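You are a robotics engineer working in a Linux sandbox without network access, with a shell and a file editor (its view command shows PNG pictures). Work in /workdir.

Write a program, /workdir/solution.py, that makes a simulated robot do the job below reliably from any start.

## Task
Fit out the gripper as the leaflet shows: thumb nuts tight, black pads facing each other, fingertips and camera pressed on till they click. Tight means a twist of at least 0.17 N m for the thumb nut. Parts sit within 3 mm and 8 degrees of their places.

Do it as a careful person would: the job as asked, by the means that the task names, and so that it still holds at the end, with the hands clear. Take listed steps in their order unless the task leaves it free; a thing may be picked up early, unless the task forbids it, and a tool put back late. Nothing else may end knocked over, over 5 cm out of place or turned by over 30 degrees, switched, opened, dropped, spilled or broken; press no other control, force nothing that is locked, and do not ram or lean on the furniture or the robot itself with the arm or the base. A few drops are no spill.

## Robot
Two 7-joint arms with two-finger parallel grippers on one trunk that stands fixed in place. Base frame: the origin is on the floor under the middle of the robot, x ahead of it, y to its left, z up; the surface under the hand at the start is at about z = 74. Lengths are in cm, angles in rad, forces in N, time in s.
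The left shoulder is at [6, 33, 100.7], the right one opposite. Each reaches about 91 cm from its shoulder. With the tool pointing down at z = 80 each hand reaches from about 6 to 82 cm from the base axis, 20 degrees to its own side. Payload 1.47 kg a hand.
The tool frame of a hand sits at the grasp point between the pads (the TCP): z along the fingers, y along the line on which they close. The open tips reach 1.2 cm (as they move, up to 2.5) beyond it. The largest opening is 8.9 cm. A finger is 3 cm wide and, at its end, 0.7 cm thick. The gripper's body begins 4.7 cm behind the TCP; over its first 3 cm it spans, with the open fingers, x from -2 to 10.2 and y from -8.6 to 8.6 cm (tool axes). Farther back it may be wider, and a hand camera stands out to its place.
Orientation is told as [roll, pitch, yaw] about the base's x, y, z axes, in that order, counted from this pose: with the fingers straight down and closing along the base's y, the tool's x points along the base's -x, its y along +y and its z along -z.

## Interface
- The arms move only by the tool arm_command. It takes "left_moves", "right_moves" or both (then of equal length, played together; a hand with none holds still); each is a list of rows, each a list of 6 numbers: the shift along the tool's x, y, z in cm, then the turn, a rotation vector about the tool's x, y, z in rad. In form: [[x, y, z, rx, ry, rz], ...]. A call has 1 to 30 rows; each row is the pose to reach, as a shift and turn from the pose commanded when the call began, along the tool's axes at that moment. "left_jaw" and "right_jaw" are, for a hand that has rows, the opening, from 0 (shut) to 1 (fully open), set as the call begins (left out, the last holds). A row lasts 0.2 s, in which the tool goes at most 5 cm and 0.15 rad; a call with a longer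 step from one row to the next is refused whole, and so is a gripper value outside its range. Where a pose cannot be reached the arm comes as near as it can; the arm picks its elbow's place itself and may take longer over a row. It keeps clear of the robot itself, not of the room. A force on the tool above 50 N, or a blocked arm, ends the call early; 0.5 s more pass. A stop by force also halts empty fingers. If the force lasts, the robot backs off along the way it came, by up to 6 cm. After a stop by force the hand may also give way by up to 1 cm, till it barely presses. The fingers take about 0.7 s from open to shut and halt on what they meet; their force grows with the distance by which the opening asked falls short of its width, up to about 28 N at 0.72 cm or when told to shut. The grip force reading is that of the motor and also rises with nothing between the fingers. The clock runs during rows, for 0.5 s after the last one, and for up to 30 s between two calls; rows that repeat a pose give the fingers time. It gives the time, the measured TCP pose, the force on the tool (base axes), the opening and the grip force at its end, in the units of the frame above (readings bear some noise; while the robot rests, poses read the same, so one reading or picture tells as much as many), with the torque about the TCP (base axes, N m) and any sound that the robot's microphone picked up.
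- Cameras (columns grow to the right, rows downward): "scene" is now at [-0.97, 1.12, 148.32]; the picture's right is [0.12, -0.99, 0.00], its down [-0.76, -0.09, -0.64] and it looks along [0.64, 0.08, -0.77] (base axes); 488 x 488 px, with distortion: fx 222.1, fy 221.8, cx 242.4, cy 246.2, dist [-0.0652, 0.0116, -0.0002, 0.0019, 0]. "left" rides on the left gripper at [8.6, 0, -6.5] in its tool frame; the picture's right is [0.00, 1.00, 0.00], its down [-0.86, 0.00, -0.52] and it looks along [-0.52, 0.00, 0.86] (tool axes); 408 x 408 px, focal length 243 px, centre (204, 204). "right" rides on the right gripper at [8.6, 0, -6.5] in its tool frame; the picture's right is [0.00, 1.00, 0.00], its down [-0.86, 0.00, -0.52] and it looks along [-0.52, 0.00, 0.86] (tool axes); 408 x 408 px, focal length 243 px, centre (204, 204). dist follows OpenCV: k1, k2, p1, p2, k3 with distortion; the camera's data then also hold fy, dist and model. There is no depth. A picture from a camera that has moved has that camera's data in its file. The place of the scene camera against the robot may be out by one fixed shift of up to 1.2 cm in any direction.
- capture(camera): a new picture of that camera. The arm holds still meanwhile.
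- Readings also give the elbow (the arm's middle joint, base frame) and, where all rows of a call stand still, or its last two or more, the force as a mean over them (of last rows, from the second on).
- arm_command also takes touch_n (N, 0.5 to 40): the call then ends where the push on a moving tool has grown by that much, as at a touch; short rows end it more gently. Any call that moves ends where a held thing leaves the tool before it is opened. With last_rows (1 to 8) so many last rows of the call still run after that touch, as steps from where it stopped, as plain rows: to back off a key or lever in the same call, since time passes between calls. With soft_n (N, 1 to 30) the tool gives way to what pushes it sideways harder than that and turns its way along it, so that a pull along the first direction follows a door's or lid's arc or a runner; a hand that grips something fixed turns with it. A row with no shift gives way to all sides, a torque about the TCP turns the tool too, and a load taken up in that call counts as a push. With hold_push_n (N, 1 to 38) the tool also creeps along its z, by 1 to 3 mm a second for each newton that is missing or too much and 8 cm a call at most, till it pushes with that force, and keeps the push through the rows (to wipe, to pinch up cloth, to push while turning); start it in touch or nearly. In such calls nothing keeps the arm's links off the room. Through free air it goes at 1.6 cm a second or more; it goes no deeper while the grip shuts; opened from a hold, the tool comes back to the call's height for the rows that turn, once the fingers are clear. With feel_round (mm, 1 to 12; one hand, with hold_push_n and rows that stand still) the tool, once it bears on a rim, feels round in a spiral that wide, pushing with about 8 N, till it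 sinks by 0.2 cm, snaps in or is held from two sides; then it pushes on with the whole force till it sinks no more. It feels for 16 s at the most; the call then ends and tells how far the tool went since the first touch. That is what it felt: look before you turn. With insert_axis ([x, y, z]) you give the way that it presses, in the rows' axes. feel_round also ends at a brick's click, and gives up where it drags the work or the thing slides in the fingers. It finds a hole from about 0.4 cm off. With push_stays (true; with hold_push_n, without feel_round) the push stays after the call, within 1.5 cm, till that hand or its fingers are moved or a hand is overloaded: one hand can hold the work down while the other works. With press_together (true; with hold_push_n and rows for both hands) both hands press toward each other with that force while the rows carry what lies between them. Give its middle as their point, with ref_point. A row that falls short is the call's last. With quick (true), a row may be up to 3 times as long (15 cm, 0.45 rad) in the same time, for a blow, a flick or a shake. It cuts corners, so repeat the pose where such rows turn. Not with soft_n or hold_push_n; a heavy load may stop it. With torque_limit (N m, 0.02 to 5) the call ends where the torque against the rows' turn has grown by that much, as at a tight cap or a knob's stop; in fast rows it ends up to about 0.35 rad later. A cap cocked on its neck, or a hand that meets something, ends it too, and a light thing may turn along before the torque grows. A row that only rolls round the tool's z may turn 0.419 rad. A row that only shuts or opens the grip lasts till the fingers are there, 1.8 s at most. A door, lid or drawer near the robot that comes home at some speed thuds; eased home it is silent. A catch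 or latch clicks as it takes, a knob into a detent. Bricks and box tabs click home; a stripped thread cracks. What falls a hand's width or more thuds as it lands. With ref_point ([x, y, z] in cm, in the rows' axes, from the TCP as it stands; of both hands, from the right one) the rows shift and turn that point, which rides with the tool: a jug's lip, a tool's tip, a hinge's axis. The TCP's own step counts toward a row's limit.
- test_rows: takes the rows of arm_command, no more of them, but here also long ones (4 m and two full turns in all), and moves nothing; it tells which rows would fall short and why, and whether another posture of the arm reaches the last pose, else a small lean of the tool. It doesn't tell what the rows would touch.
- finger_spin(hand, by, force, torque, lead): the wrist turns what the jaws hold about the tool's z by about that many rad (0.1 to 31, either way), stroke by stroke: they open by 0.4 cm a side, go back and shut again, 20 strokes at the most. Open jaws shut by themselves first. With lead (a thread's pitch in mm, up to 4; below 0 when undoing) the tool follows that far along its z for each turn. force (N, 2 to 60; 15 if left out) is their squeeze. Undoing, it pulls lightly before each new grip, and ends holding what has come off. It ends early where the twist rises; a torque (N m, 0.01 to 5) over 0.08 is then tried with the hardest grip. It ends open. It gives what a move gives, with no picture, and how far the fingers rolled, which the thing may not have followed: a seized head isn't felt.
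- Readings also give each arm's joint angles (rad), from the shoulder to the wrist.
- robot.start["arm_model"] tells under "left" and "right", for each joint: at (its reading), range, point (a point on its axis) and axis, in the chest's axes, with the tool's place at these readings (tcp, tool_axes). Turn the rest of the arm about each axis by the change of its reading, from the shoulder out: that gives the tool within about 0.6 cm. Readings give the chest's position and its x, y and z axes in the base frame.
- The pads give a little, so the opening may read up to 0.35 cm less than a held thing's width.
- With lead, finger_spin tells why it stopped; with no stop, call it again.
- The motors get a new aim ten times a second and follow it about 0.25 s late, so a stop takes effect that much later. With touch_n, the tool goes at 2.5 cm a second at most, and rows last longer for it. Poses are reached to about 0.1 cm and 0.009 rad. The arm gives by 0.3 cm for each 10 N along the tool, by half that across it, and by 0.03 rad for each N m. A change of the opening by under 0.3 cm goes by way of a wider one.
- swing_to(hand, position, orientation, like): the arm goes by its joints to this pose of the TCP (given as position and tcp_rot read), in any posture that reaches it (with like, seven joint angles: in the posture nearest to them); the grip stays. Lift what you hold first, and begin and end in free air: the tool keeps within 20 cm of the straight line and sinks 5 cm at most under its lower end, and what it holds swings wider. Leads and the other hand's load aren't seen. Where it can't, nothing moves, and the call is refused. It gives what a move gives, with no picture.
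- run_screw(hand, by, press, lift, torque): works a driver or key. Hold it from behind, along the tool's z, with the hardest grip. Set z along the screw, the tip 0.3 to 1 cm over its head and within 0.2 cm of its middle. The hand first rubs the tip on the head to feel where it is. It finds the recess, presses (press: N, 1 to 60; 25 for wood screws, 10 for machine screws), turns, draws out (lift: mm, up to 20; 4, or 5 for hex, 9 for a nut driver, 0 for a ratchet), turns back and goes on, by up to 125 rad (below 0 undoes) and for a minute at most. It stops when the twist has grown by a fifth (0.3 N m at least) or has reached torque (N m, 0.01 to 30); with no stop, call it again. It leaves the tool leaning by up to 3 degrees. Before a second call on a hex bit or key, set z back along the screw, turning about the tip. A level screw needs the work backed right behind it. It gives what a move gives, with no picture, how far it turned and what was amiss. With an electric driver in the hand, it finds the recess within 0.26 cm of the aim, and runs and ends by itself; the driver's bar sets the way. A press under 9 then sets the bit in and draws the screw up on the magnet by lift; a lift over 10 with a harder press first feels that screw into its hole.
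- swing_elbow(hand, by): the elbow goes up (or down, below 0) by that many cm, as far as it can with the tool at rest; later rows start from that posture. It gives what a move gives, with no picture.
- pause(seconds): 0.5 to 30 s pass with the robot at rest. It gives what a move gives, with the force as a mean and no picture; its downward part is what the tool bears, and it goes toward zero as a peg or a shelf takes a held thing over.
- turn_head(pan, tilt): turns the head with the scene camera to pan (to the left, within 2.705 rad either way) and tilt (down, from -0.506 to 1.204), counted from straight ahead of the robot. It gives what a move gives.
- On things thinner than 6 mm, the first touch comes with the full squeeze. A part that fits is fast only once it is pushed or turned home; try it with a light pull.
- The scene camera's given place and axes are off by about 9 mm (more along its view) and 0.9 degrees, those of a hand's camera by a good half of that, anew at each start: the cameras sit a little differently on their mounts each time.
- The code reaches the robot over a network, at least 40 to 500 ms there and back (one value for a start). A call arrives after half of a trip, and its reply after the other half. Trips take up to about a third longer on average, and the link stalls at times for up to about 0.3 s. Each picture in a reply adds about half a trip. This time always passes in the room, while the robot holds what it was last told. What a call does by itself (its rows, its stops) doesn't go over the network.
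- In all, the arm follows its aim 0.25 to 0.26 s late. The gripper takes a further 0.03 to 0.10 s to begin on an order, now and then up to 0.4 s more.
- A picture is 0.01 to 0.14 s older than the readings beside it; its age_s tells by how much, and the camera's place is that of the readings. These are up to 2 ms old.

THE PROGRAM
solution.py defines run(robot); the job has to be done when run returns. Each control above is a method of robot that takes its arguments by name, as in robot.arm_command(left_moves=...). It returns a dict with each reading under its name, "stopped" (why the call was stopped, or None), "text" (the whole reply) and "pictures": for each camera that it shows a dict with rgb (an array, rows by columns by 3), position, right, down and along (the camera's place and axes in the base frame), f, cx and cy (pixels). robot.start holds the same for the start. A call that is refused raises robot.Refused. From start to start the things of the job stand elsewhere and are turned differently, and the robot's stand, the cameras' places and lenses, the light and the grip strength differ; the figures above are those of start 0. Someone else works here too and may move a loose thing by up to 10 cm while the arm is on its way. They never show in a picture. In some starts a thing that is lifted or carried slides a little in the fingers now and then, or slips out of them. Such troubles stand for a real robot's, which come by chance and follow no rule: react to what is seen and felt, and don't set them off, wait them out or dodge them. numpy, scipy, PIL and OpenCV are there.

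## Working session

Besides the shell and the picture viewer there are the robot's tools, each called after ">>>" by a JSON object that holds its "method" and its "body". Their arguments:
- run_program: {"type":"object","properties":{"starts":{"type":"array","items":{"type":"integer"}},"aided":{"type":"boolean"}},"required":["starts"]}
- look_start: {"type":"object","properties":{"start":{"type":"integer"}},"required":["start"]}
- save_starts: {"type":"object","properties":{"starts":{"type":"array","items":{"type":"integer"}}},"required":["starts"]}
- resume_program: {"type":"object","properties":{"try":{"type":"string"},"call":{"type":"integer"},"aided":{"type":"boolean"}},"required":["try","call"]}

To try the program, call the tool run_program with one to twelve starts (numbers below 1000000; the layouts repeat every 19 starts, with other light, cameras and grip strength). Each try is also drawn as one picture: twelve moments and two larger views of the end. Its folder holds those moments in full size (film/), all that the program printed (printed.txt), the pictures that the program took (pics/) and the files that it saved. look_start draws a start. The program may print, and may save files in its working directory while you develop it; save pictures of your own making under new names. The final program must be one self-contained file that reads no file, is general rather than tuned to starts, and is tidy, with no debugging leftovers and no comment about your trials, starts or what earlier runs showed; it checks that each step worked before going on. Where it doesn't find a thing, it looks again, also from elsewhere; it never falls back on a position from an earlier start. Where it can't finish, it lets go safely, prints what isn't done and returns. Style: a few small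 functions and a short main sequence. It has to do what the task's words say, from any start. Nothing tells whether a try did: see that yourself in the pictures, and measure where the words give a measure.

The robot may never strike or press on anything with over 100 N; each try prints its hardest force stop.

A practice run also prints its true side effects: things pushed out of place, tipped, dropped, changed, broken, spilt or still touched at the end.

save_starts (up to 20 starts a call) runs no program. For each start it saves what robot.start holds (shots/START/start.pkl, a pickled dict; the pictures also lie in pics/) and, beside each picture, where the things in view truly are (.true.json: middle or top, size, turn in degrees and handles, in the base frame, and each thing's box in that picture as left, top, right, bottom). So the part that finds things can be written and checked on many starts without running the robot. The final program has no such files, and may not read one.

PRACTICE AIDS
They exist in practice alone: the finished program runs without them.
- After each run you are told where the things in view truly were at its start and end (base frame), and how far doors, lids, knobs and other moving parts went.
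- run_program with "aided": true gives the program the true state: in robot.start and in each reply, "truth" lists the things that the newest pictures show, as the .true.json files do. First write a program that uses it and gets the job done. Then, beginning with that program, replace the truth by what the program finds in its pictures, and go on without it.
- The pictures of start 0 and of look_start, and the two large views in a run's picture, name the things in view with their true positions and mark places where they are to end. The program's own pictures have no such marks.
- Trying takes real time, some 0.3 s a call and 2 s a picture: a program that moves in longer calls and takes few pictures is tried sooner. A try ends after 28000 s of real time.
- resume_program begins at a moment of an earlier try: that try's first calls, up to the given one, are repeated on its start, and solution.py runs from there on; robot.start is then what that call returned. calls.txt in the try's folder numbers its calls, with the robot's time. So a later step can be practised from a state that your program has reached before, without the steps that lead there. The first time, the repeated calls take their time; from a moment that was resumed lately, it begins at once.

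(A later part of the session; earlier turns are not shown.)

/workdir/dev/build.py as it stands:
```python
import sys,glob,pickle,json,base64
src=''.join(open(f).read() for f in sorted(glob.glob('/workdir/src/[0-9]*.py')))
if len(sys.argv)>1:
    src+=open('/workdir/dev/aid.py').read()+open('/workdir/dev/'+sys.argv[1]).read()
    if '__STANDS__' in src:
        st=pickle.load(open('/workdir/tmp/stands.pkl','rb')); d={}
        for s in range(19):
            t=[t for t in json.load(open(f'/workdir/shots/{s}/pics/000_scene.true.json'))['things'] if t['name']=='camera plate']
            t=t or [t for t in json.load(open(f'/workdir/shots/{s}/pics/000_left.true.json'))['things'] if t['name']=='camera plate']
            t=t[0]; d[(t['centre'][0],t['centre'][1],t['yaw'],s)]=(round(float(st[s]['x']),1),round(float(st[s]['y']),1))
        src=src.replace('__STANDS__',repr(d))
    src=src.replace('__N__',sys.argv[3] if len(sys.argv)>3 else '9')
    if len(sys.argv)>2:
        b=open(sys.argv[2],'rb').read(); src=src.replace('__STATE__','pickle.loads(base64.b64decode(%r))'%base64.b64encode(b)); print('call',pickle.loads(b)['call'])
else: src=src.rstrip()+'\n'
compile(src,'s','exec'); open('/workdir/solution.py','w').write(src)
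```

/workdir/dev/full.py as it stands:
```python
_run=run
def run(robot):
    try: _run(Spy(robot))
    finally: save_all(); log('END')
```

```bash
cd /workdir; cat src/6_plan.py src/7_look.py
```

```text
# ---------------------------------------------------------------- planning

PARKED = Kind("parked hand", [Rod(0, 0, 10.5, (-2, 45))])
CLUTTER = Kind("room for unseen things", [Box((20, 120), (-80, 80), (0, 8.5))])
BACK_OFF, SWEEP = 6.5, 6
Plan = collections.namedtuple("Plan", "cost thing hand start grasp width slack goal turn")
Stroke = collections.namedtuple("Stroke", "hand start shift force")


def clearance(world, hand, poses, width, things, load=None):
    """For each tool pose, the room left round the hand, the arm and the load (points in the tool frame)."""
    poses = np.asarray(poses)
    skin, berth = hand_skin(width)
    if load is not None:
        skin, berth = np.vstack([skin, load]), np.r_[berth, np.zeros(len(load))]
    wrist, elbow = hand.posture(poses)[2:]
    P = np.concatenate([apply(poses, skin), np.linspace(wrist, elbow, 4, axis=1)], 1)
    berth = np.r_[berth, 7, 7, 6, 5]
    room = np.minimum(P[..., 2] - world.table - berth, 3)
    for thing in things + world.walls + [Thing(PARKED, pose(h.home)) for h in world.hands if h is not hand]:
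        Q = apply(inv(thing.T), P.reshape(-1, 3)).reshape(P.shape)
        near = thing.kind.bounds.distance(Q) - berth < room
        if near.any():
            gap = np.min([s.distance(Q[near]) for s in thing.kind.solids], 0)
            room[near] = np.minimum(room[near], gap - np.broadcast_to(berth, near.shape)[near])
    return room.min(1)


@functools.lru_cache(None)
def grasps(kind, rough):
    """Tool poses in the thing's frame, with the width between the pads and a cost.

    Rough ones, good enough for shifting it, may also be shallow, canted or across its height.
    """
    ways, found = list(itertools.product((1.5, 1.1, 0.7, 0.25), (0, -0.7, 0.7), [0])), []
    if rough:
        ways += itertools.product((0.5, 0), (0, -0.35, 0.35, -1, 1), [0])
        ways += itertools.product((1.1, 0.25), [0], (-0.3, -0.18, 0.18, 0.3))
    for (middle, axis, width, cost), sign in itertools.product([g for g in kind.grips if rough or g[1] < 2], (-1, 1)):
        for angle, (depth, aside, cant) in itertools.product(np.radians(np.arange(-180, 180, 10)), ways):
            y = sign * np.eye(3)[axis]
            z = pose(turn=y * angle)[:3, :3] @ np.eye(3)[axis - 1]
            G = pose(middle)
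            G[:3, :3] = np.c_[np.cross(y, z), y, z]
            G = G @ pose(turn=(cant, 0, 0)) @ pose((-aside, 0, depth - finger_end(width)))
            weak = abs(aside) + 1.2 * (1.5 - depth) + 6 * max(0.25 - depth, 0) + 30 * abs(cant)
            pad = apply(G, [(x, width / 4, finger_end(width) - 0.35) for x in spaced(-1.2, 1.2, 0.6)])
            if depth > 0.35 or kind.distance(pad).min() < 0:
                found.append((G, width + 3 * abs(cant), cost + weak))
    return [np.array(column) for column in zip(*found)]


def backed(T, distance):
    return T @ pose((0, 0, -distance))


def cost_of(plan):
    return plan.cost if plan else np.inf


def end_strain(world, hand, T, widths):
    """The strain of tool poses: more near those that have failed, infinite where the hand would meet the table."""
    finger = (T[..., 2, 3] + finger_end(widths) * T[..., 2, 2] - 1.55 * np.abs(T[..., 2, 0])
              - (widths / 2 + 0.9) * np.abs(T[..., 2, 1]))
    palm = T[..., 2, 3] + (T[..., 2, :3] @ PALM_CORNERS.T).min(-1)
    clear = (finger > world.table + 0.1) & (palm > world.table + 0.8) & (T[..., 2, 2] < 0)
    strain, T = np.full(clear.shape, np.inf), T[clear]
    strain[clear] = hand.strain(T) + sum(2 * (np.linalg.norm((T - F) * [1, 1, 1, 0.15], axis=(1, 2)) < 0.6)
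                                         for F in world.failed)
    return strain


def room_to_grip(world, hand, thing, place, grasp, width, slack):
    """The room for gripping, or letting go of, the thing at this place, and for lifting or lowering it."""
    others, T = world.others(thing), place @ grasp
    way_in = [backed(T, d) for d in (0, 1.5, 3, 4.5, BACK_OFF)]
    way_up = [raised(T, h) for h in (0, 1.5, 3.2)]
    if not np.isfinite(hand.strain(np.array(way_in + way_up))).all():
        return -1.0
    room = clearance(world, hand, way_in, width + slack, others + [Thing(thing.kind, place)]).min()
    return min(room, clearance(world, hand, way_up, width, others).min()) if room > 0 else room


def strokes(goal, turn):
    """The poses that a thing at the goal passes when it is turned clockwise by this much."""
    return goal @ np.array([flat(0, 0, 0, -angle) for angle in spaced(0, turn, 0.41)])


def ranked_grasps(world, hand, ends, G, widths, costs):
    """The grasps that this hand can hold at both ends: least cost, number, hand, strains at each end's places."""

    def strains(places, able):
        return np.array([end_strain(world, hand, T[:, None] @ G[able], widths[able]).max(0) for T in places])

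    able = np.flatnonzero(np.isfinite(strains(ends[0], slice(None)).min(0)))
    at_start, at_goal = strains(ends[0], able), 1.5 * strains(ends[1], able)
    total = costs[able] + (hand is not world.busy) + at_start.min(0) + at_goal.min(0)
    return [(total[i], able[i], hand, (at_start[:, i], at_goal[:, i])) for i in np.flatnonzero(np.isfinite(total))]


def roomy_place(world, hand, thing, places, strain, hold):
    """Of these places, the easiest with room for the hold (grasp, width, slack): its added strain and its pose."""
    for k in np.argsort(strain)[:min(8, np.isfinite(strain).sum())]:
        if all(room_to_grip(world, hand, thing, T, *hold) > 0 for T in places[k]):
            return strain[k] - strain.min(), places[k][0]
    return None


def plan_move(world, thing, goals, turn=0.0, rough=False):
    """The hand and grasp that take the thing to one of the goals, and can turn it there; None if none does."""
    G, widths, costs = grasps(thing.kind, rough)
    ends, best = [(thing.T @ thing.kind.twins)[:, None], [strokes(goal, turn) for goal in goals]], None
    ranked = [r for hand in world.hands for r in ranked_grasps(world, hand, ends, G, widths, costs)]
    for least, i, hand, strains in sorted(ranked, key=lambda r: r[:2])[:600]:
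        if least > cost_of(best) - 0.3:
            break
        for slack in (1.8, 0.9):
            hold = G[i], widths[i], slack
            start = roomy_place(world, hand, thing, ends[0], strains[0], hold)
            goal = start and roomy_place(world, hand, thing, ends[1], strains[1], hold)
            if goal:
                cost = least + start[0] + goal[0] + 1.5 * (slack < 1)
                best = min(best, Plan(cost, thing, hand, start[1], *hold, goal[1], turn), key=cost_of)
                break
    return best


def plan_fitting(world, thing, seat):
    """The plan that takes the thing straight to its seat, or None. A nut needs room for strokes there."""
    if thing.kind.moves_to_right(thing.T):
        return None
    turns = (1.2, 0.8) if thing.kind is NUT else (0,)
    plans = [plan_move(world, thing, seat @ thing.kind.twins, turn) for turn in turns]
    return min(plans, key=lambda plan: plan.cost - 4 * plan.turn if plan else np.inf)


def free_spots(world, thing):
    """Two places on the table, one on either side, that are clear and within easy reach."""
    P = grid(np.arange(36, 66, 2.0), np.arange(-36, 38, 2.0), [world.table + 0.5])
    room = [t.kind.distance(apply(inv(t.T), P)) for t in world.others(thing) + world.walls]
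    room += [[cv2.pointPolygonTest(world.outline, p[:2].tolist(), True) - 1 for p in P]]
    room = np.minimum(np.min(room, 0) - thing.kind.radius, 8)
    merits = [room - 0.15 * np.linalg.norm(P[:, :2] - (48, y), axis=1) for y in (-12, 12)]
    return [P[m.argmax(), :2] for m in merits]


def tilted(kind, rests, angle):
    """These rests, tilted each way and a little off the floor."""
    tilts = [pose(turn=angle * np.array(axis)) for axis in ((1, 0, 0), (-1, 0, 0), (0, 1, 0), (0, -1, 0))]
    return [raised(kind.resting(tilt @ rest), 0.3) for rest in rests for tilt in tilts]


def shift_goals(world, thing, seat):
    """Yields sets of goals on free spots, the most helpful first, and whether rough grasps will do for them."""
    kind, moves, spots = thing.kind, thing.kind.moves_to_right(thing.T), free_spots(world, thing)
    yaws, upright, sides = np.radians(np.arange(-180, 180, 20)), kind.rests[:1], kind.rests[kind.moves == 1]

    def goals(rests, yaws):
        return [flat(*p, world.table, yaw) @ rest for p in spots for yaw in yaws for rest in rests]

    yield goals(upright, yaw_of(seat) + yaws[7:12]), False
    yield goals(upright, yaws), moves > 0
    if moves:
        yield goals(tilted(kind, upright, kind.steady), yaws), True
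    if moves > 1:
        for rests in (sides, tilted(kind, sides, kind.steady)):
            yield [T for T in goals(rests, yaws) if T[0, 2] < -0.3], True
    as_it_lies = [kind.nearest_rest(thing.T)[1]]
    yield goals(tilted(kind, as_it_lies, 0.8) if moves and thing.shifted else as_it_lies, yaws), True


def plan_shift(world, thing, seat):
    """The plan that sets the thing down on a free spot, as nearly as it can in the way that it will sit."""
    plans = (plan_move(world, thing, goals, rough=rough) for goals, rough in shift_goals(world, thing, seat))
    return next(filter(None, plans), None)


def open_ways(world, thing):
    """Level directions in which the thing can slide, and the cost of the place that each of them leads to."""
    P = apply(thing.T, thing.kind.skin) + 0.3 * UP
    for angle in np.radians(np.arange(0, 360, 20)):
        way = np.array([np.cos(angle), np.sin(angle), 0])
        swept, end = np.vstack([P + d * way for d in range(1, SWEEP)]), (thing.middle + SWEEP * way)[:2]
        if all(t.kind.distance(apply(inv(t.T), swept)).min() > -0.1 for t in world.others(thing)):
            yield way, np.linalg.norm(end - (50, 0)) - 2.5 * min(np.linalg.norm(end - world.fitted[0].T[:2, 3]), 14)


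def fingertip_poses(leans):
    """Tool poses with the end of the shut fingers at the origin, and the lowest point of that end in each."""
    ends = np.array([tool_pose((0, 0, 0), spin, lean * np.array([np.cos(to), np.sin(to)]))
                     for spin, to, lean in grid(spaced(0, 5.5, 0.8), spaced(0, 5.8, 0.55), leans)])
    lowest = np.einsum("kij,kj->ki", ends[:, :3, :2], -np.tanh(30 * ends[:, 2, :2]) * (1.55, 0.72))
    return backed(ends, finger_end(0)), lowest


def stroke_is_free(world, hand, thing, start, shift):
    """Whether shut fingers can come to the start and shift from there, touching only the thing."""
    way_in = np.array([backed(start, d) for d in (1.5, 3, 4.5, BACK_OFF)])
    stroke = np.array([pose(t * shift) @ start for t in spaced(0, 1, 0.15)])
    return (np.isfinite(hand.strain(np.r_[way_in, stroke])).all()
            and clearance(world, hand, way_in, 0, world.things).min() > 0
            and clearance(world, hand, stroke, 0, world.others(thing)).min() > 0)


def push_starts(world, thing):
    """Yields free poses of shut fingers just behind the thing: cost, hand, pose, way and distance to the thing."""
    P, (turns, lowest) = apply(thing.T, thing.kind.skin), fingertip_poses(spaced(0.1, 1.25, 0.3))
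    turns[:, 2, 3] += P[:, 2].min() + 0.3 - lowest[:, 2]
    for (way, cost), hand in itertools.product(open_ways(world, thing), world.hands):
        along, across = ((P - thing.middle) @ np.array([way, np.cross(UP, way)]).T).T
        for aside, behind in grid(thing.kind.radius * np.array([-0.6, 0, 0.6]), (1.1, 2.0)):
            rear = along[np.abs(across - aside) < 1.2].min(initial=SWEEP)
            starts = pose((thing.middle + (rear - behind) * way + aside * np.cross(UP, way)) * [1, 1, 0]) @ turns
            total = 0.4 * cost + abs(aside) + end_strain(world, hand, starts, 0)
            starts, total = starts[np.isfinite(total)], total[np.isfinite(total)]
            for k in np.flatnonzero(clearance(world, hand, starts, 0, world.things) > 0) if len(starts) else ():
                yield total[k], hand, starts[k], way, behind


def plan_push(world, thing):
    """The stroke that pushes the thing into the open, or None."""
    starts = sorted(push_starts(world, thing), key=lambda start: start[0])[:1500]
    for length, (_, hand, start, way, behind) in itertools.product((SWEEP, SWEEP / 3), starts):
        if stroke_is_free(world, hand, thing, start, (behind + length) * way):
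            return Stroke(hand, start, (behind + length) * way, 5)
    return None


def plan_press(world, thing):
    """The stroke that presses down on the middle of the thing's top, or None."""
    starts, lowest = fingertip_poses(spaced(0.1, 0.7, 0.15))
    starts[:, :3, 3] += apply(thing.T, UP * (thing.kind.bounds.hi[2] + 0.7)) - lowest
    ranked = [(cost, hand, start) for hand in world.hands
              for cost, start in zip(end_strain(world, hand, starts, 0), starts) if np.isfinite(cost)]
    for _, hand, start in sorted(ranked, key=lambda r: r[0]):
        if stroke_is_free(world, hand, thing, start, -UP):
            return Stroke(hand, start, -2 * UP, 12)
    return None


def route(world, hand, B, width):
    """Via poses on which the hand and its load get to B without touching anything."""
    A, things = hand.aim, world.others(hand.held)
    load = apply(inv(hand.hold), hand.held.kind.skin) if hand.held else None
    room_a, room_b = clearance(world, hand, [A, B], width, things, load)

    def free(a, b):
        poses = np.array(hand.line(a, b, 1.5, 0.08))
        spare, roll = hand.posture(poses)[:2]
        from_a, from_b = (np.linalg.norm(poses[:, :3, 3] - T[:3, 3], axis=1) for T in (A, B))
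        need = np.minimum(np.minimum(room_a + 0.1 * from_a, room_b + 0.1 * from_b) - 0.15, margin)
        return (spare.min() > min(0.3, spare[0] - 0.1) and np.abs(roll).max() < max(2.95, abs(roll[0]) + 0.01)
                and (clearance(world, hand, poses, width, things, load) > need).all())

    def stations(T):
        inward = unit((hand.shoulder - T[:3, 3]) * [1, 1, 0])
        steps = grid((0, 3, 6, 10, 14, 19, 25), (0, 7, 15, 25, -11))
        vias = [pose(UP * rise + inward * pull) @ T for rise, pull in steps]
        vias += [tool_pose(via[:3, 3], spin_and_lean(T)[0]) for via in vias[11::5] + vias[14::10]]
        return [T] + [via for via in vias[1:] if free(T, via)]

    for margin in (1.2, 0.4, -0.3):
        if free(A, B):
            return [B]
        pairs = sorted(itertools.product(stations(A), stations(B)),
                       key=lambda p: apart(A, p[0])[0] + apart(*p)[0] + apart(p[1], B)[0])
        for a, b in pairs[:200] + pairs[200::5]:
            if free(a, b):
                return [T for T, end in ((a, A), (b, B)) if T is not end] + [B]
    raise Trouble(f"the {hand.name} hand has no free way")


def viewpoints(world, hand, point, distance):
    """Tool poses from which the camera looks at the point, and the cost of each."""
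    poses = []
    for spin, pitch in grid(np.radians(np.arange(-180, 180, 15)), np.linspace(-0.6, 0.4, 6)):
        T = pose(turn=UP * spin) @ pose(turn=(0, pitch, 0)) @ DOWN
        T[:3, 3] = point - apply(T @ MOUNT, (0, 0, distance))
        poses.append(T)
    poses = np.array(poses)
    cost = hand.strain(poses)
    poses, cost = poses[np.isfinite(cost)], cost[np.isfinite(cost)]
    things = world.things + [Thing(CLUTTER, flat(0, 0, world.table))]
    free = clearance(world, hand, poses, OPEN, things) > 1.3 if len(poses) else []
    return poses[free], cost[free]


# ---------------------------------------------------------------- going and looking

TABLE_MIDDLE, TABLE_REACH = (65, 0), 50
LEDGES = (0.92, 4.7, 11.4, 13, 17.5)  # heights on the stand and the gripper at which a fallen part may lie


class World:
    """The two hands and all that is known about the table."""

    def __init__(self, robot):
        self.robot, self.table, self.outline = robot, 74.0, None
        self.hands = [Hand(robot, "left"), Hand(robot, "right")]
        self.things, self.lost, self.fitted, self.walls = [], [], [], []
        self.busy, self.trying, self.failed = None, [], []

    def others(self, thing):
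        return [t for t in self.things if t is not thing]

    def without(self, things):
        """An imagined world in which these things are gone."""
        world = copy.copy(self)
        world.things = [t for t in self.things if t not in things]
        return world

    def loose(self, kind=None):
        return [t for t in self.things if t.kind.grips and not t.fixed and kind in (None, t.kind)]

    def neighbours(self, thing, T, reach):
        """The loose parts within this reach of the thing when it is at T, the nearest first."""
        near = [t for t in self.loose() if t is not thing and t.gap(thing.kind, T) < reach]
        return sorted(near, key=lambda t: t.gap(thing.kind, T))

    def clicks(self):
        return sum(hand.clicks for hand in self.hands)

    def forget(self, thing):
        """Notes that the thing has to be found again."""
        self.things, self.lost = self.others(thing), self.lost + [thing]

    def lose(self, thing, how):
        """Forgets where the thing is; gives the trouble to raise."""
        self.forget(thing)
        return Trouble(f"the {thing.kind.name} {how}")

    def spot(self, xy):
        return np.array([*xy[:2], self.table])

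    def floor(self, point):
        """The height of the table, or of the stand's base, under the point."""
        base = STAND.solids[0].distance(apply(inv(self.fitted[0].T), self.spot(point) + UP / 2)) < 0
        return self.table + LEDGES[0] * base


def travel(world, hand, T, width=None):
    """Takes the hand to the pose, after parking the other one."""
    if world.busy not in (None, hand):
        park(world, world.busy)
    world.busy = hand
    for via in route(world, hand, T, hand.width if width is None else max(width, hand.width)):
        if not hand.go(via, 2.5 if hand.held else 4.0, width=width):
            raise Trouble(f"the {hand.name} hand was stopped on its way")


def park(world, hand):
    world.busy = hand
    travel(world, hand, tool_pose(hand.home, np.pi + np.clip(hand.roll, -2.2, 2.2)))
    world.busy = None


def sight(bearing, dip):
    return np.array([np.cos(bearing) * np.cos(dip), np.sin(bearing) * np.cos(dip), -np.sin(dip)])


def bearing_to(hand, point):
    return np.arctan2(*(point - hand.shoulder)[1::-1])


def look(world, hand, point, distance, along):
    """Takes a picture of the point, looking as nearly as it can along the given direction."""
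    choices = []
    for farther in (0, 5, 12):
        poses, cost = viewpoints(world, hand, point, distance + farther)
        off = np.arccos(np.clip((poses @ MOUNT)[:, :3, 2] @ unit(along), -1, 1))
        choices += zip(0.1 * cost + off + 0.06 * farther, poses)
    if not choices:
        raise Trouble("there is no place to look from")
    travel(world, hand, min(choices, key=lambda c: c[0])[1])
    if hand.width < OPEN - 0.5:
        hand.jaws(OPEN)
    return hand.capture()


def look_round(world, point, distance=26):
    """Pictures of the point from three sides, by the hand that is best placed."""
    hand = min(world.hands, key=lambda h: np.linalg.norm(point - h.shoulder) - 6 * (h is world.busy))
    ahead = bearing_to(hand, point)
    return [look(world, hand, point, distance, sight(ahead + turn, dip))
            for turn, dip in ((-1, 0.95), (0, 1.25), (1, 0.95))]


def overview(world, hand):
    """Pictures of this hand's half of the table."""
    return [look(world, hand, world.spot((x, y * hand.side)), 36, sight(bearing * hand.side, 1.05))
            for x, y, bearing in ((52, 24, 0), (76, 26, 0), (48, 0, -0.6))]


def round_the_stand(world, hand, stand):
    ahead = bearing_to(hand, stand.middle)
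    return [look(world, hand, stand.middle, 25, sight(ahead + turn * hand.side, dip))
            for turn, dip in ((1.3, 1.1), (0.4, 0.65), (-0.3, 1.3), (-1.2, 0.9))]


def mark_table(world, views):
    """Notes where the table is, and takes its right edge for a wall."""
    world.outline = table_outline(views, world.table)
    world.walls = [Thing(WALL, flat(0, min(world.outline[:, 1].min() + 1.5, -48), world.table))]


def locate(world, kind, views, centre, reach, fallen):
    """The best match on the table; a fallen thing may also lie on the stand."""
    search, stand = search_for(kind, world.table, world.things, views), world.fitted[0]
    matches = [find(search, centre, reach, fallen)]
    away = np.linalg.norm(world.spot(centre) - world.spot(stand.middle))
    for ledge in LEDGES:
        if fallen and away < reach + 12 and best_of(matches)[0] < SURE:
            near = (centre, reach) if reach < 12 else (stand.middle, 12)
            matches.append(find(search._replace(floor=world.table + ledge), *near, fallen))
    return best_of(matches)


def seek(world, kind, views, centre, reach, fallen=False):
    """Finds a thing of this kind, taking more pictures, and then looking farther off, until it is sure."""
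    elsewhere = sorted(grid((48, 68, 88), (-28, 0, 28)), key=lambda p: np.linalg.norm(p - centre[:2]))
    studied, enough = [], FAIR
    while True:
        merit, thing = locate(world, kind, views, centre, reach, fallen)
        if merit > SURE and not fallen:
            return thing
        if merit > 0.4 and len(studied) < 6 and all(np.linalg.norm(thing.middle - p) > 4 for p in studied):
            studied.append(thing.middle)
            views += look_round(world, thing.middle, 19 + 1.5 * kind.radius)
            merit, thing = locate(world, kind, views, thing.middle, 5, fallen)
        elif merit < enough and elsewhere:
            views += look_round(world, world.spot(elsewhere.pop(0)), 32)
            reach, enough, fallen = min(reach + 12, TABLE_REACH), max(enough - 0.06, 0.6), bool(kind.grips)
            continue
        elif merit < enough:
            raise Stuck(f"a {kind.name} was not found")
        if merit > enough:
            return thing


def find_stand(world, views):
    """Finds the stand and calibrates the cameras on it; None if its edges don't fit."""
    stand = find(search_for(STAND, world.table, [], views), TABLE_MIDDLE, 45)[1]
    leaflet = stand and find(search_for(LEAFLET, world.table, [stand], views), TABLE_MIDDLE, 55)[1]
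    if not leaflet:
        return None
    world.things = [stand, leaflet]
    for hand in world.hands[::-1]:
        views += round_the_stand(world, hand, stand)
    stand = find(search_for(STAND, world.table, [], views), stand.middle, 8)[1] or stand
    trials = []
    for T in (stand.T, flipped(stand, FLIPS[0])):
        trial = Thing(STAND, T, fixed=True)
        trials.append((calibrate(world.hands, trial, views), trial, [hand.mount for hand in world.hands]))
    share, stand, mounts = best_of(trials)
    for hand, mount in zip(world.hands, mounts):
        hand.mount = mount
    for view in views:
        view.locate()
    return stand if share > 0.68 else None


def learn_scene(world):
    """Finds the stand, then all the other things."""
    left, right = world.hands
    views = [View(hand, world.robot.start["pictures"][hand.name]) for hand in world.hands]
    park(world, right)
    views.append(right.capture())
    mark_table(world, views)
    for _ in range(3):
        views += overview(world, left) + overview(world, right)
        mark_table(world, views)
        stand = find_stand(world, views)
        if stand:
            break
        views += look_round(world, world.spot(TABLE_MIDDLE), 38)
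    else:
        raise Stuck("the stand was not found")
    world.table, world.things, world.fitted = stand.T[2, 3], [stand], [stand]
    mark_table(world, views)
    for kind in (LEAFLET, BODY, PLATE, REST, CAMERA, TIP, TIP, NUT, NUT, FINGER, FINGER):
        world.things.append(seek(world, kind, views, TABLE_MIDDLE, TABLE_REACH))


def confirm(world, thing, views, least=0.65):
    """Checks in these pictures that the thing is still at its place; gives its pose as they show it."""
    merit, seen = refit(search_for(thing.kind, world.floor(thing.middle), world.others(thing), views), thing.T)
    if merit < least:
        raise world.lose(thing, "is not where it was")
    return seen.T


def find_lost(world):
    """Finds the things that are no longer where they were, and checks those that they may have knocked."""
    checked = []
    while world.lost:
        thing = world.lost[0]
        views = look_round(world, world.spot(thing.middle), 32)
        found = seek(world, thing.kind, views, thing.middle, 18, fallen=True)
        thing.shifted &= np.linalg.norm(found.middle - thing.middle) < 3
        thing.T = found.T
        near = [t for t in world.things if not t.fixed and t not in checked and t.gap(thing.kind, thing.T) < 4]
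        world.things.append(world.lost.pop(0))
        checked += [thing] + near
        for neighbour in near:
            with contextlib.suppress(Trouble):
                neighbour.T = confirm(world, neighbour, views, SURE)
```

```bash
cd /workdir; cat src/8_job.py; cat dev/t22.py; cat dev/t26.py
```

```text
# ---------------------------------------------------------------- handling a part

ON_PINS = (0.1, 0.1, 0.02, 1e-5, 1e-5, 0.03)
IN_HAND = (0.08, 0.05, 0.08, 0.01, 0.03, 0.01)
SLID = (0.3, 0.05, 0.3, 0.02, 0.12, 0.02)
SEATED = (0.05, 0.05, 0.3, 0.02, 0.02, 0.05)


def grip(world, plan):
    """Looks at the thing from afar and from close by, and shuts the fingers on it."""
    thing, hand = plan.thing, plan.hand
    thing.T, world.trying = plan.start, [plan.start @ plan.grasp, plan.goal @ plan.grasp]
    far = look(world, hand, thing.middle, 24, (thing.T @ plan.grasp @ MOUNT)[:3, 2])
    confirm(world, thing, [far])
    travel(world, hand, backed(thing.T @ plan.grasp, BACK_OFF), plan.width + plan.slack)
    near = hand.capture()
    confirm(world, thing, [near])
    thing.T = confirm(world, thing, [far, near])
    if room_to_grip(world, hand, thing, thing.T, plan.grasp, plan.width, plan.slack) < -0.15:
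        raise Trouble(f"there is no room to grip the {thing.kind.name} this way")
    hand.slide(backed(thing.T @ plan.grasp, BACK_OFF - 1.5))
    if hand.slide(thing.T @ plan.grasp, touch_n=6) or apart(hand.at, thing.T @ plan.grasp)[0] < 0.35:
        hand.jaws(max(0, plan.width - 2))
    if not max(0.5, plan.width - 1.2) < hand.width < plan.width + 0.45:
        let_go(hand, plan.width + plan.slack)
        raise world.lose(thing, "did not come between the fingers")


def pick(world, plan):
    thing, hand = plan.thing, plan.hand
    grip(world, plan)
    missed = apply(inv(thing.T @ plan.grasp), hand.at[:3, 3]) * [1, 0, 1]
    hand.held, hand.hold, hand.grip = thing, plan.grasp @ pose(missed), hand.width
    lift(world, hand, 3.2)


def lift(world, hand, height):
    """Lifts the held thing; if it is stuck, lets go of it instead."""
    thing, top = hand.held, raised(hand.at, height)
    for _ in range(3):
        if hand.slide(top, 1.0, touch_n=12) or hand.at[2, 3] > top[2, 3] - 0.5:
            return
        held_at(world, hand)
    let_go(hand, hand.grip + 0.9)
    raise world.lose(thing, "is stuck")


def held_at(world, hand):
    """The pose of the held thing, after checking that the fingers still hold it."""
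    thing = hand.held
    thing.T = hand.at @ inv(hand.hold)
    if hand.reply["stopped"] or abs(hand.width - hand.grip) > 0.4:
        hand.send([hand.aim] * 3)
    if hand.width < hand.grip - max(0.6, 0.2 * hand.grip):
        hand.held = None
        raise world.lose(thing, "slipped out of the fingers")
    return thing.T


def see_hold(world, hand):
    """Looks how the held thing sits in the fingers; gives the picture and the share of its outline that fits."""
    thing, view = hand.held, hand.capture()
    held_at(world, hand)
    start, axes, others = view.tool @ inv(hand.hold), view.tool[:3, :3], world.others(thing)
    pads = view.tool @ pose((0, 0, finger_end(hand.width) - 1))
    thing.T = start
    best = fit(thing, [view], IN_HAND, others, axes)
    for far in (1, 2):
        for x, z, angle in far * grid((-0.5, 0, 0.5), (-0.4, 0, 0.4), (-0.25, 0, 0.25)) if best < 0.6 else ():
            trial = Thing(thing.kind, pads @ pose((x, 0, z), (0, angle, 0)) @ inv(pads) @ start)
            share = fit(trial, [view], SLID, others, axes, (7, 4, 2.5, 1.5, 1.5)) - 0.07 * far
            if share > best:
                best, thing.T = share, trial.T
    hand.hold = inv(thing.T) @ view.tool
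    return view, best


def let_go(hand, opening):
    """Eases off, opens the fingers and draws them back."""
    if hand.aim is not hand.at:
        hand.send([hand.at])
    hand.jaws(opening)
    hand.held = None
    hand.slide(backed(hand.aim, BACK_OFF), touch_n=12)


def set_down(world, hand, goal, opening):
    """Lowers the held thing from just above the goal until it touches the table, and lets go."""
    thing = hand.held
    if hand.slide(raised(goal, 1.5) @ hand.hold, touch_n=6):
        hand.slide(raised(hand.aim, -3), 0.3, touch_n=3)
    thing.T, thing.shifted = thing.kind.settled(held_at(world, hand), world.table), True
    let_go(hand, opening)


def put_aside(world, hand):
    """Sets the held thing down on a free spot, upright if the hold allows it."""
    thing, kind = hand.held, hand.held.kind
    held_at(world, hand)
    lift(world, hand, 1.5)
    see_hold(world, hand)
    rests = [kind.rests[0], *tilted(kind, kind.rests[:1], kind.steady), kind.nearest_rest(thing.T)[1]]
    goals = np.array([flat(*p, world.table, yaw) @ rest
                      for rest in rests for p in free_spots(world, thing) for yaw in spaced(0, 6, 0.3)])
    room = clearance(world, hand, goals @ hand.hold, hand.grip + 1.8, world.others(thing))
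    cost = hand.strain(goals @ hand.hold) + 12 * np.maximum(-room, 0) + 10 * np.arccos(np.clip(goals[:, 2, 2], -1, 1))
    travel(world, hand, raised(goals[cost.argmin()], 3) @ hand.hold)
    set_down(world, hand, goals[cost.argmin()], hand.grip + 1.8)
    world.forget(thing)


def push(world, stroke):
    """Makes a gentle stroke with shut fingers, and draws back the way it came."""
    hand, start = stroke.hand, stroke.start
    world.trying = [start]
    travel(world, hand, backed(start, BACK_OFF), 0)
    if hand.slide(start, touch_n=4):
        hand.slide(pose(stroke.shift) @ start, np.linalg.norm(stroke.shift) / 7, touch_n=stroke.force)
        hand.slide(start, touch_n=12)
    hand.slide(backed(start, BACK_OFF), touch_n=12)


def make_room(world, thing, seat):
    """For a thing that cannot be gripped: the plan that shifts a neighbour if that helps, or else it is pushed."""
    near = world.neighbours(thing, thing.T, 10)
    plan = next(filter(None, (plan_shift(world, t, t.T) for t in sorted(near, key=lambda t: t.shifted))), None)
    stroke = not (plan and plan_shift(world.without(near), thing, seat)) and plan_push(world, thing)
    if stroke:
        push(world, stroke)
    if stroke or not plan:
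        raise world.lose(thing, "could not be gripped where it lay")
    return plan


def shift(world, thing, seat):
    """Brings the thing to a spot from which it is easier to fit, or else a neighbour that is in the way."""
    plan = plan_shift(world, thing, seat) or make_room(world, thing, seat)
    thing, hand = plan.thing, plan.hand
    pick(world, plan)
    travel(world, hand, raised(plan.goal, 3) @ hand.hold)
    see_hold(world, hand)
    if not np.isfinite(end_strain(world, hand, raised(plan.goal, 0.8)[None] @ hand.hold, hand.grip)):
        raise Trouble(f"the {thing.kind.name} has slid in the fingers")
    set_down(world, hand, plan.goal, plan.width + plan.slack)
    thing.T = confirm(world, thing, [hand.capture()])


def persist(world, step, *arguments):
    """Repeats a step until it says that it is done; after a mishap it first empties the hand and looks again."""
    world.failed = []
    for _ in range(20):
        try:
            if world.busy and world.busy.held:
                put_aside(world, world.busy)
            find_lost(world)
            if step(world, *arguments):
                return
        except Trouble as trouble:
            print("Trying again:", trouble)
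            world.failed, world.trying = world.failed + world.trying, []
    raise Stuck("a step failed too often")


# ---------------------------------------------------------------- fitting the parts

# The leaflet's steps: the part, the step whose part it sits on (0 is the stand) and its seat on that part.
STEPS = ([(PLATE, 0, flat(0, 0, 4)), (BODY, 0, flat(0, 0, 4.7))]
         + [(FINGER, 2, flat(0, 4.4 * s, 6.7, -s * QUARTER)) for s in (1, -1)]
         + [(NUT, 2, flat(0, 6.3 * s, 7.5)) for s in (1, -1)]
         + [(TIP, finger, flat(2.5, 0, 5.9)) for finger in (3, 4)] + [(CAMERA, 1, flat(-6.6, 0, 0.7))])
CLIPPED = (TIP, CAMERA)


def hold_will_do(world, plan, goal):
    """Whether the thing can be fitted as it now sits in the fingers."""
    hand, (off, turned) = plan.hand, apart(plan.hand.hold, plan.grasp)
    return off < 0.3 and turned < 0.12 or all(
        room_to_grip(world, hand, plan.thing, T, hand.hold, plan.width, plan.slack) > -0.2
        for T in strokes(goal, plan.turn))


def hover(world, plan, support, seat):
    """Brings the held thing just over its pins, by sight of both; gives the seat's pose."""
    thing, hand = plan.thing, plan.hand
    travel(world, hand, raised(support.T @ seat, thing.kind.engage + 1.2) @ hand.hold)
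    for k in range(5):
        view, share = see_hold(world, hand)
        if support.kind is not STAND:
            fit(support, [view], ON_PINS, world.things, reaches=(3, 2, 1.5))
        if share < 0.3 or not hold_will_do(world, plan, support.T @ seat):
            raise Trouble(f"the {thing.kind.name} sits badly in the fingers")
        above = raised(support.T @ seat, thing.kind.engage + 0.4)
        off, turned = apart(above, thing.T)
        hand.slide(above @ inv(thing.T) @ hand.aim)
        if k and off < 0.15 and turned < 0.03:
            break
    return support.T @ seat


def insert(world, plan, support):
    """Lowers the held thing over its pins, feeling for them if it catches; a clip is pressed until it clicks."""
    hand, kind, seat = plan.hand, plan.thing.kind, inv(support.T) @ plan.goal
    touch, force, gap = (4, 4, 0.78) if kind is NUT else (4, 14, 0) if kind in CLIPPED else (10, 10, 0.3)

    def home():
        return hand.clicks > clicks if kind in CLIPPED else held_at(world, hand)[2, 3] - goal[2, 3] < gap

    for attempt in range(3):
        goal, clicks = hover(world, plan, support, seat), hand.clicks
        hand.slide(raised(hand.aim, -kind.engage - 1 - 0.12 * touch), 0.4, touch_n=touch)
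        if (attempt or kind in CLIPPED) and not home():
            hand.send([hand.aim] * 2, hold_push_n=force, feel_round=3, insert_axis=(-hand.aim[2, :3]).tolist())
        if home():
            return goal
        lift(world, hand, kind.engage + 1.2)
    raise Trouble(f"the {kind.name} does not go on")


def tighten(plan, goal):
    """Runs the nut down its stud, stroke by stroke, and tightens it; tells whether it got tight.

    The last strokes twist as hard as the grip allows, and the twist at which one of them stops is the proof.
    """
    hand, free = plan.hand, 0

    def arc(end, step, height=0.1):
        start = wrap(-yaw_of(inv(goal) @ hand.aim @ inv(hand.hold)))
        angles = np.linspace(start, end, int(abs(end - start) / step) + 2)[1:]
        return [goal @ flat(0, 0, height, -angle) @ hand.hold for angle in angles]

    def stalls(limit, step):
        hand.send([hand.aim] + arc(0, 0.13), plan.width + 0.8)
        hand.send([hand.aim] * 2, 0)
        return not hand.send(arc(plan.turn, step), torque_limit=limit) and "torque" in str(hand.reply["stopped"])

    hand.send(arc(plan.turn, 0.13, (inv(goal) @ hand.held.T)[2, 3] - 0.1), torque_limit=0.2)
    for _ in range(int(65 / plan.turn)):
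        if hand.width < plan.width - 0.8:
            break
        if not stalls(0.17, 0.13):
            free += plan.turn
        elif free > 20:
            stalls(0.3, 0.06)
            if any(stalls(limit, 0.06) for limit in (0.3, 0.25, 0.22, 0.2, 0.185)):
                return True
    return False


def sits_at(world, hand, thing, goal):
    """Whether pictures show the thing at its place."""
    views = []
    for again in (False, True):
        views += look_round(world, thing.middle, 22) if again else [hand.capture()]
        trials = [Thing(thing.kind, raised(goal, height)) for height in (0, 0.4, 0.8, 1.3)]
        shares = [fit(trial, views, SEATED, world.others(thing)) for trial in trials]
        off, turned = apart(trials[np.argmax(shares + 0.04 * np.eye(4)[0])].T, goal)
        if max(shares) > 0.45 and off < 0.25 and turned < 0.12:
            return True
    return False


def must_move(world, plan, thing, seat):
    """The part that has to be shifted before this one can be fitted, if any."""
    near, ready = world.neighbours(thing, seat, 10), thing.shifted and not thing.kind.moves_to_right(thing.T)
    if near and (near[0].gap(thing.kind, seat) < 1 or not plan and ready and not near[0].shifted):
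        return near[0]
    if not plan or plan.cost > 12 and not ready and plan.cost > cost_of(plan_shift(world, thing, seat)) + 4:
        return thing
    return None


def fit_part(world, kind, support, seat):
    """Fetches a part of this kind and fits it; gives False if it only brought a part to a better spot."""
    plans = [(plan_fitting(world, thing, support.T @ seat), thing) for thing in world.loose(kind)]
    plan, thing = min(plans, key=lambda p: cost_of(p[0]))
    first = must_move(world, plan, thing, support.T @ seat)
    if first:
        shift(world, first, support.T @ seat)
        return False
    pick(world, plan)
    goal = insert(world, plan, support)
    tight = kind is NUT and tighten(plan, goal)
    let_go(plan.hand, plan.width + plan.slack)
    seated = sits_at(world, plan.hand, thing, goal)
    if kind is NUT and tight != seated:
        raise Stuck("a thumb nut is not both down and tight")
    if not seated:
        raise world.lose(thing, "does not sit at its place")
    thing.T, thing.fixed = goal, True
    world.fitted.append(thing)
    return True


def secure_clips(world):
    """Presses the clipped parts again, the latest first, if one was heard to come loose; tells if all are fast."""
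    clipped = [thing for thing in world.fitted if thing.kind in CLIPPED]
    for thing in reversed(clipped):
        stroke = world.clicks() < len(clipped) and plan_press(world, thing)
        if stroke:
            push(world, stroke)
    return world.clicks() >= len(clipped)


def clear_the_way(world):
    """Brings forward a part that the growing gripper would shut in; gives True if there is none."""
    future, seats = world, [world.fitted[0].T]
    for kind, support, seat in STEPS:
        seats.append(seats[support] @ seat)
        later, thing = min(((cost_of(plan_shift(future, t, seats[-1])), t) for t in future.loose(kind)),
                           key=lambda c: c[0])
        if later > 9 and not thing.shifted and cost_of(plan_shift(world, thing, seats[-1])) < later - 4:
            shift(world, thing, seats[-1])
            return False
        future = future.without([thing])
        future.things.append(Thing(kind, seats[-1], fixed=True))
    return True


def finish(world):
    """Sets down whatever the hand still holds and takes the hand away."""
    hand = world.busy
    for _ in range(3):
        with contextlib.suppress(Trouble):
            if hand and hand.held:
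                put_aside(world, hand)
    with contextlib.suppress(Trouble):
        if hand and hand.held:
            hand.slide(raised(hand.aim, world.table - hand.aim[2, 3]), 1.0, touch_n=3)
            let_go(hand, hand.grip + 1.8)
        if hand:
            park(world, hand)


def run(robot):
    world = World(robot)
    try:
        learn_scene(world)
        persist(world, clear_the_way)
        for kind, support, seat in STEPS:
            persist(world, fit_part, kind, world.fitted[support], seat)
            persist(world, secure_clips)
    except (Trouble, Stuck) as trouble:
        left = STEPS[max(len(world.fitted) - 1, 0):]
        print(f"Stopped: {trouble}. Not fitted:", ", ".join(kind.name for kind, _, _ in left) or "nothing")
    finally:
        finish(world)
# offline: fallen parts, kinematic robot, perfect sight.  args: seeds
from t12 import *
patch(); JOINTS[0]=bool(int(os.environ.get('J',0)))
def scene(seed):
    rng=np.random.default_rng(seed); s=int(rng.integers(18)); step=int(os.environ.get('STEP',rng.integers(9)))
    w=world_of(s)
    for kind,support,seat in STEPS[:step]:
        t=w.loose(kind)[0]; t.T,t.fixed=w.fitted[support].T@seat,True; w.fitted.append(t)
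    kind,support,seat=STEPS[step]; t=w.loose(kind)[0]; goal=w.fitted[support].T@seat
    w.things=[x for x in w.things if x is t or x.kind is not kind or x.fixed]
    while True:
        k=int(rng.integers(len(kind.rests))); u=rng.random(); p=t.middle*u+(1-u)*goal[:3,3]+rng.normal(0,3.5,3)
        T=flat(p[0],p[1],w.floor(p),rng.uniform(0,6.3))@kind.rests[k]; P=apply(T,kind.skin)+[0,0,.03]
        if all(o.kind.distance(apply(inv(o.T),P)).min()>0 for o in w.others(t)): break
    t.T=T; return w,t,k,s,step
if __name__=='__main__':
  for seed in map(int,sys.argv[1:]):
    w,t,k,s,step=scene(seed); OUT.clear(); t0=time.time(); kind,support,seat=STEPS[step]; at=t.middle-w.fitted[0].T[:3,3]
    try: persist(w,fit_part,kind,w.fitted[support],seat)
    except (Stuck,Trouble) as e: OUT.append('STUCK '+str(e))
    o=' '.join(OUT).replace('Trying again: the ','!')
    builtins.print(seed,'L',s,kind.name[-6:],'rest',k,at.round(0),f'{time.time()-t0:.0f}s',o[:200],flush=True)
from lib import *
exec(open('aid.py').read().replace("open('log.txt','w')","sys.stdout"),globals())
st=pickle.load(open(sys.argv[1],'rb')); R=Kin(0); R.start['arm_model']=st['arm_model']; w=restore(R,st)
t=w.loose(KINDS[sys.argv[2]])[int(sys.argv[3]) if len(sys.argv)>3 else 0]; t0=time.time()
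_print(plan_shift(w,t,flat(66.8,11.5,78)),time.time()-t0)
s=plan_sweep(w,t); _print(s and (s[0].name,show(s[1]),s[1][:3,2],s[2][:3,3]),t.middle,time.time()-t0)
```

```bash
cd /workdir/dev; grep -n "sweep" t12.py aid.py full.py lib.py | head; nproc; timeout 500 python3 t22.py 41 42 43 2>&1 | tail -20
```

```text
t12.py:26:    SW=[]; _sweep=g['push']
t12.py:27:    def sweep(w,s):
t12.py:29:        OUT.append(f"SWEEP {h.name[0]}({np.degrees(np.linalg.norm(spin_and_lean(a)[1])):.0f}){(b[:3,3]-a[:3,3])[:2].round(0)}"); W[0]=0; _sweep(w,s); SW.append((h,a,b))
t12.py:30:    g.update(push=sweep)
2
41 L 11 camera rest 3 [-6. -5.  2.] 76s SWEEP r(55)[-8.  0.] !wrist camera could not be gripped where it lay era r10(60/30) (shift>2) era l11(50/40) (shift>0) era l5(10/10)
42 L 1 gertip rest 3 [ -5. -24.   1.] 3s tip r13(50/40) (shift>0) tip l2(0/0)
43 L 9 mb nut rest 1 [ -3. -13.   1.] 5s nut r8(60/10) (shift>0) nut r2(0/0)t1.2
```

```bash
cd /workdir; cat dev/t12.py | head -80; cat dev/aid.py | head -80; cat dev/full.py
```

```text
# offline: whole job with the kinematic robot and perfect sight
from t6 import *
import builtins
OUT=[]
def confirm(w,t,v): return t.T
def see_hold(w,h): h.held.T=h.at@inv(h.hold); return None,1
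def fit(*a,**k): return 1
def held_at(w,h): h.held.T=h.at@inv(h.hold); return h.held.T
import lib
def patch():
    g=vars(lib); g.update(confirm=confirm,see_hold=see_hold,fit=fit,held_at=held_at)
    def insert(w,p,s):
        h=p.hand; goal=g['hover'](w,p,s,inv(s.T)@p.goal); h.slide(goal@h.hold); held_at(w,h); return goal
    def sits_at(w,h,t,goal): return True
    def set_down(w,h,goal,o):
        travel(w,h,raised(goal,3)@h.hold); h.slide(goal@h.hold); held_at(w,h); t=h.held; let_go(h,o); t.shifted=True; t.T=t.kind.settled(t.T,w.table) if t.kind.turned(t.T[None],t.kind.settled(t.T,w.table))[0]<1.2 else t.T; t.T=t.kind.settled(t.T,w.table); OUT.append('(shift>%d)'%t.kind.nearest_rest(t.T)[0])
    _pick=g['pick']
    def pick(w,p):
        OUT.append(f"{p.thing.kind.name.split()[-1][-3:]} {p.hand.name[0]}{p.cost:.0f}({np.degrees(np.linalg.norm(spin_and_lean(p.start@p.grasp)[1])):.0f}/{np.degrees(np.linalg.norm(spin_and_lean(p.goal@p.grasp)[1])):.0f})"+(f"t{p.turn}" if p.turn else '')); W[0]=p.width; _pick(w,p)
    _jaws=Hand.jaws
    Hand.jaws=lambda s,w:_jaws(s,W[0] if w<W[0] else w)
    def find_lost(w):
        if w.lost and not SW: raise Stuck('lost')
        if w.lost:
            t=w.lost.pop(); h,a,b=SW.pop(); d=b[:3,3]-a[:3,3]; T=pose(d-1.0*unit(d))@t.T; t.T=t.kind.settled(T,w.floor(apply(T,t.kind.middle))); w.things.append(t)
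    SW=[]; _sweep=g['push']
    def sweep(w,s):
        h,a=s.hand,s.start; b=pose(s.shift)@a
        OUT.append(f"SWEEP {h.name[0]}({np.degrees(np.linalg.norm(spin_and_lean(a)[1])):.0f}){(b[:3,3]-a[:3,3])[:2].round(0)}"); W[0]=0; _sweep(w,s); SW.append((h,a,b))
    g.update(push=sweep)
    g.update(insert=insert,sits_at=sits_at,set_down=set_down,pick=pick,tighten=lambda *a:True,find_lost=find_lost,print=lambda *a:OUT.append(' '.join(map(str,a))))
W=[0]
def world_of(s):
    w=real_world(s); w.walls=[w.things.pop()]; w.fitted=[w.things[0]]; w.outline=np.float32([(30,-55),(110,-55),(110,60),(30,60)])
    park(w,w.hands[0]); park(w,w.hands[1]); return w
if __name__=='__main__':
  patch(); JOINTS[0]=True
  for s in map(int,sys.argv[1:]):
    w=world_of(s); OUT.clear(); t0=time.time()
    try:
        things=w.things; w.things=things[:2]
        for h in w.hands: overview(w,h)
        for h in w.hands[::-1]: round_the_stand(w,h,things[0])
        w.things=things
        persist(w,clear_the_way); OUT.append('|')
        for kind,support,seat in STEPS: persist(w,fit_part,kind,w.fitted[support],seat)
        finish(w)
    except (Stuck,Trouble) as e: OUT.append('STUCK '+str(e))
    builtins.print(s,' '.join(OUT)[:420],'\n      ',' '.join(n[0]+':'+','.join(f'{k}={v:.1f}' for k,v in st.items() if dict(ey=n=='right',j1=v>2,j3=v>.7,j5=v>2,j7=v>2.95,j6=v>2.9,j6m=v<-1.5,j4=v<.3,err=v>.1,swings=1)[k]) for n,st in w.robot.stat.items()),'wall-gap %.1f'%(w.robot.stat['right']['ey']-w.things[0].T[1,3]+62-12.5),flush=True)
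# ---- dev only
import pickle, base64, time as _time
np.set_printoptions(suppress=True,precision=3,linewidth=200)
KINDS={k.name:k for k in (STAND,LEAFLET,WALL,REST,PLATE,BODY,FINGER,NUT,TIP,CAMERA)}
def from_truth(t):
    k=KINDS.get(t['name']); c=np.array(t['centre']); yaw=np.radians(t['yaw'])
    if k is None: return None
    yaw+={PLATE:np.pi/2,BODY:np.pi/2,REST:np.pi/2,FINGER:np.pi,TIP:np.pi,CAMERA:np.pi/2,NUT:0}[k]
    T=flat(*c,yaw)@pose(-k.middle)
    if t['tilt']==0 and abs(t['foot_top_z'][0]-74)<.15: T[2,3]=74
    return Thing(k,T)
def show(T): return f"{T[:3,3]} {turn_of(T)}"
def dump(world,tag):
    allt=world.things+world.lost
    st=dict(arm_model={h.name:h.model for h in world.hands},table=world.table,outline=world.outline,walls=[t.T for t in world.walls],fitted=[allt.index(t) for t in world.fitted],nlost=len(world.lost),busy=world.busy and world.busy.name,things=[(t.kind.name,t.T,t.fixed,{k:v for k,v in t.__dict__.items() if k not in('kind','T','fixed','views')}) for t in allt],
      hands=[dict(clicks=h.clicks,mount=h.mount,offsets=h.offsets,aim=h.aim,at=h.at,width=h.width,hold=h.hold,grip=h.grip,tint=h.table_tint,joints=h.joints,held=allt.index(h.held) if h.held else None) for h in world.hands],call=CALLS[0])
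    pickle.dump(st,open(f'state_{tag}.pkl','wb'))
def restore(robot,st):
    w=World(robot); w.table=st['table']; w.things=[]
    for n,T,f,extra in st['things']:
        t=Thing(KINDS[n],T,f); t.__dict__.update(extra); w.things.append(t)
    for h,s in zip(w.hands,st['hands']):
        h.mount,h.offsets,h.aim,h.hold=s['mount'],s['offsets'],s['aim'],s['hold']; h.held=None if s['held'] is None else w.things[s['held']]
        h.grip,h.table_tint,h.clicks=s.get('grip'),s.get('tint'),s.get('clicks',0)
        if h.name==st['busy']: w.busy=h
        if isinstance(robot,globals().get('Kin',())): robot.T[h.name]=h.at=h.aim; h.width=s['width']; h.roll=h.posture(h.aim)[1]
    if 'walls' in st:
        w.outline=st['outline']; w.walls=[Thing(WALL,T) for T in st['walls']]; w.fitted=[w.things[i] for i in st['fitted']]
        n=len(w.things)-st['nlost']; w.things,w.lost=w.things[:n],w.things[n:]
    CALLS[0]=st['call']
    return w
CALLS=[0]; LOG=[]; NOW=[0]; _log=open('log.txt','w'); _print=print
def log(*a): _print(f'{CALLS[0]:4d} {NOW[0]:4.0f}',*a,file=_log,flush=True)
def print(*a): log('PRINT',*a)
class Spy:
    def __init__(s,robot,st=None):
        s.r=robot; s.start=dict(robot.start)
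        if st: s.start.setdefault('arm_model',st['arm_model'])
        s.Refused=robot.Refused
    def __getattr__(s,n):
        f=getattr(s.r,n)
        def g(**k):
            try: r=f(**k)
            except s.Refused as e: log('REFUSED',n,e); raise
            CALLS[0]+=1; NOW[0]=r.get('time',NOW[0])
            LOG.append((n,k,{a:b for a,b in r.items() if a not in('pictures',)}))
            extra=[l for l in r['text'].split('\n') if not l.startswith(('stops so far','time','left_','right_','chest','head pan','taken','truth','left joints','right joints')) and l.strip()]
            txt=' | '.join(extra).replace("the commanded pose now lies on the row's line, as far along as the tool got",'').replace('the force on the tool changed by as much as was asked','touch').replace('the commanded pose is now the measured one','').replace('stopped in ','')
            h='left' if 'left_moves' in k else 'right'
            if r['stopped'] or extra: log(f'   {n[:6]}:',txt[:260] or r['stopped'],'F',r.get(h+'_force'),'Tz',r.get(h+'_torque',[0]*3)[2],'w',r.get(h+'_gripper_width'))
            return r
        return g
_capture=Hand.capture
VIEWLOG=[]
def capture(self):
    v=_capture(self); v.call=CALLS[0]; v.width=self.width; v.index=len(VIEWLOG)
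    VIEWLOG.append(dict(call=v.call,hand=self.name,width=self.width,at=self.at,aim=self.aim,given=v.given,f=v.f,centre=v.centre))
    return v
Hand.capture=capture; KEEP=[False]
def describe(p): return f"cost {p.cost:.1f} {p.hand.name} w{p.width:.1f}+{p.slack} turn {p.turn} from {p.thing.middle.round(1)} G{p.grasp[:3,3].round(1)} pick {np.degrees(spin_and_lean(p.start@p.grasp)[0]):.0f}/{np.degrees(np.linalg.norm(spin_and_lean(p.start@p.grasp)[1])):.0f} place {np.degrees(spin_and_lean(p.goal@p.grasp)[0]):.0f}/{np.degrees(np.linalg.norm(spin_and_lean(p.goal@p.grasp)[1])):.0f}" +f' rest {p.thing.kind.nearest_rest(p.start)[0]}>{p.thing.kind.nearest_rest(p.goal)[0]} to {apply(p.goal,p.thing.kind.middle).round(1)} z{p.goal[:3,2].round(1)}' if p else 'NO PLAN'
FITS=[]; SHARES=[]
def after(name,f):
    old=globals()[name]
    def g(*a,**k):
        T0=[x.T for x in a if isinstance(x,Thing)]; SHARES.clear() if name in('see_hold','sits_at') else 0
        H0=a[1].hold if name=='see_hold' else None
        r=old(*a,**k); f(r,H0 if name=='see_hold' else T0,*a,**k); return r
    globals()[name]=g
def before(name,f):
    old=globals()[name]
    def g(*a,**k): f(*a,**k); return old(*a,**k)
    globals()[name]=g
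def delta(A,B): return f"{(B[:3,3]-A[:3,3]).round(2)} {turn_of(B@inv(A)).round(3)}"
def keep(tag,thing,views,others): FITS.append(dict(tag=tag,call=CALLS[0],kind=thing.kind.name,T=thing.T,views=[(getattr(v,'index',-1),v.camera,v.tool) for v in views],others=[(t.kind.name,t.T) for t in others if t is not thing])); return f'#{len(FITS)-1}'
def _fit(r,T0,thing,views,spread,others=(),*a,**k):
    SHARES.append(round(float(r),2))
    if spread is ON_PINS: log('   support',keep('support',thing,views,others),f'q={r:.2f}',delta(T0[0],thing.T))
    if spread is SEATED: log('     seat',keep('seat',thing,views,others),f'q={r:.2f}',show(thing.T))
after('fit',_fit)
def lie(t): return f'{t.middle.round(1)} rest {t.kind.nearest_rest(t.T)[0]} z{t.T[:3,2].round(2)} x{t.T[:3,0].round(2)}'
_run=run
def run(robot):
    try: _run(Spy(robot))
    finally: save_all(); log('END')
```

```bash
cd /workdir; python3 dev/build.py; cp solution.py tmp/final_a.py; rm -rf tmp/src_v7; cp -r src tmp/src_v7; wc solution.py; ls runs | tail -3; ls runs/034* | head -20; python3 -m pyflakes solution.py 2>&1 | head
```

```text
 1732 10749 83495 solution.py
034_start95
035_start92
036_start92
runs/034_start90:
calls.txt
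film
film.png
fits.pkl
log.pkl
log.txt
pics
printed.txt
solution.py
state_1002.pkl
state_1025.pkl
state_1060.pkl
state_128.pkl
state_129.pkl
state_181.pkl
state_206.pkl
state_220.pkl
state_246.pkl
state_272.pkl
python3.13: No module named pyflakes
```

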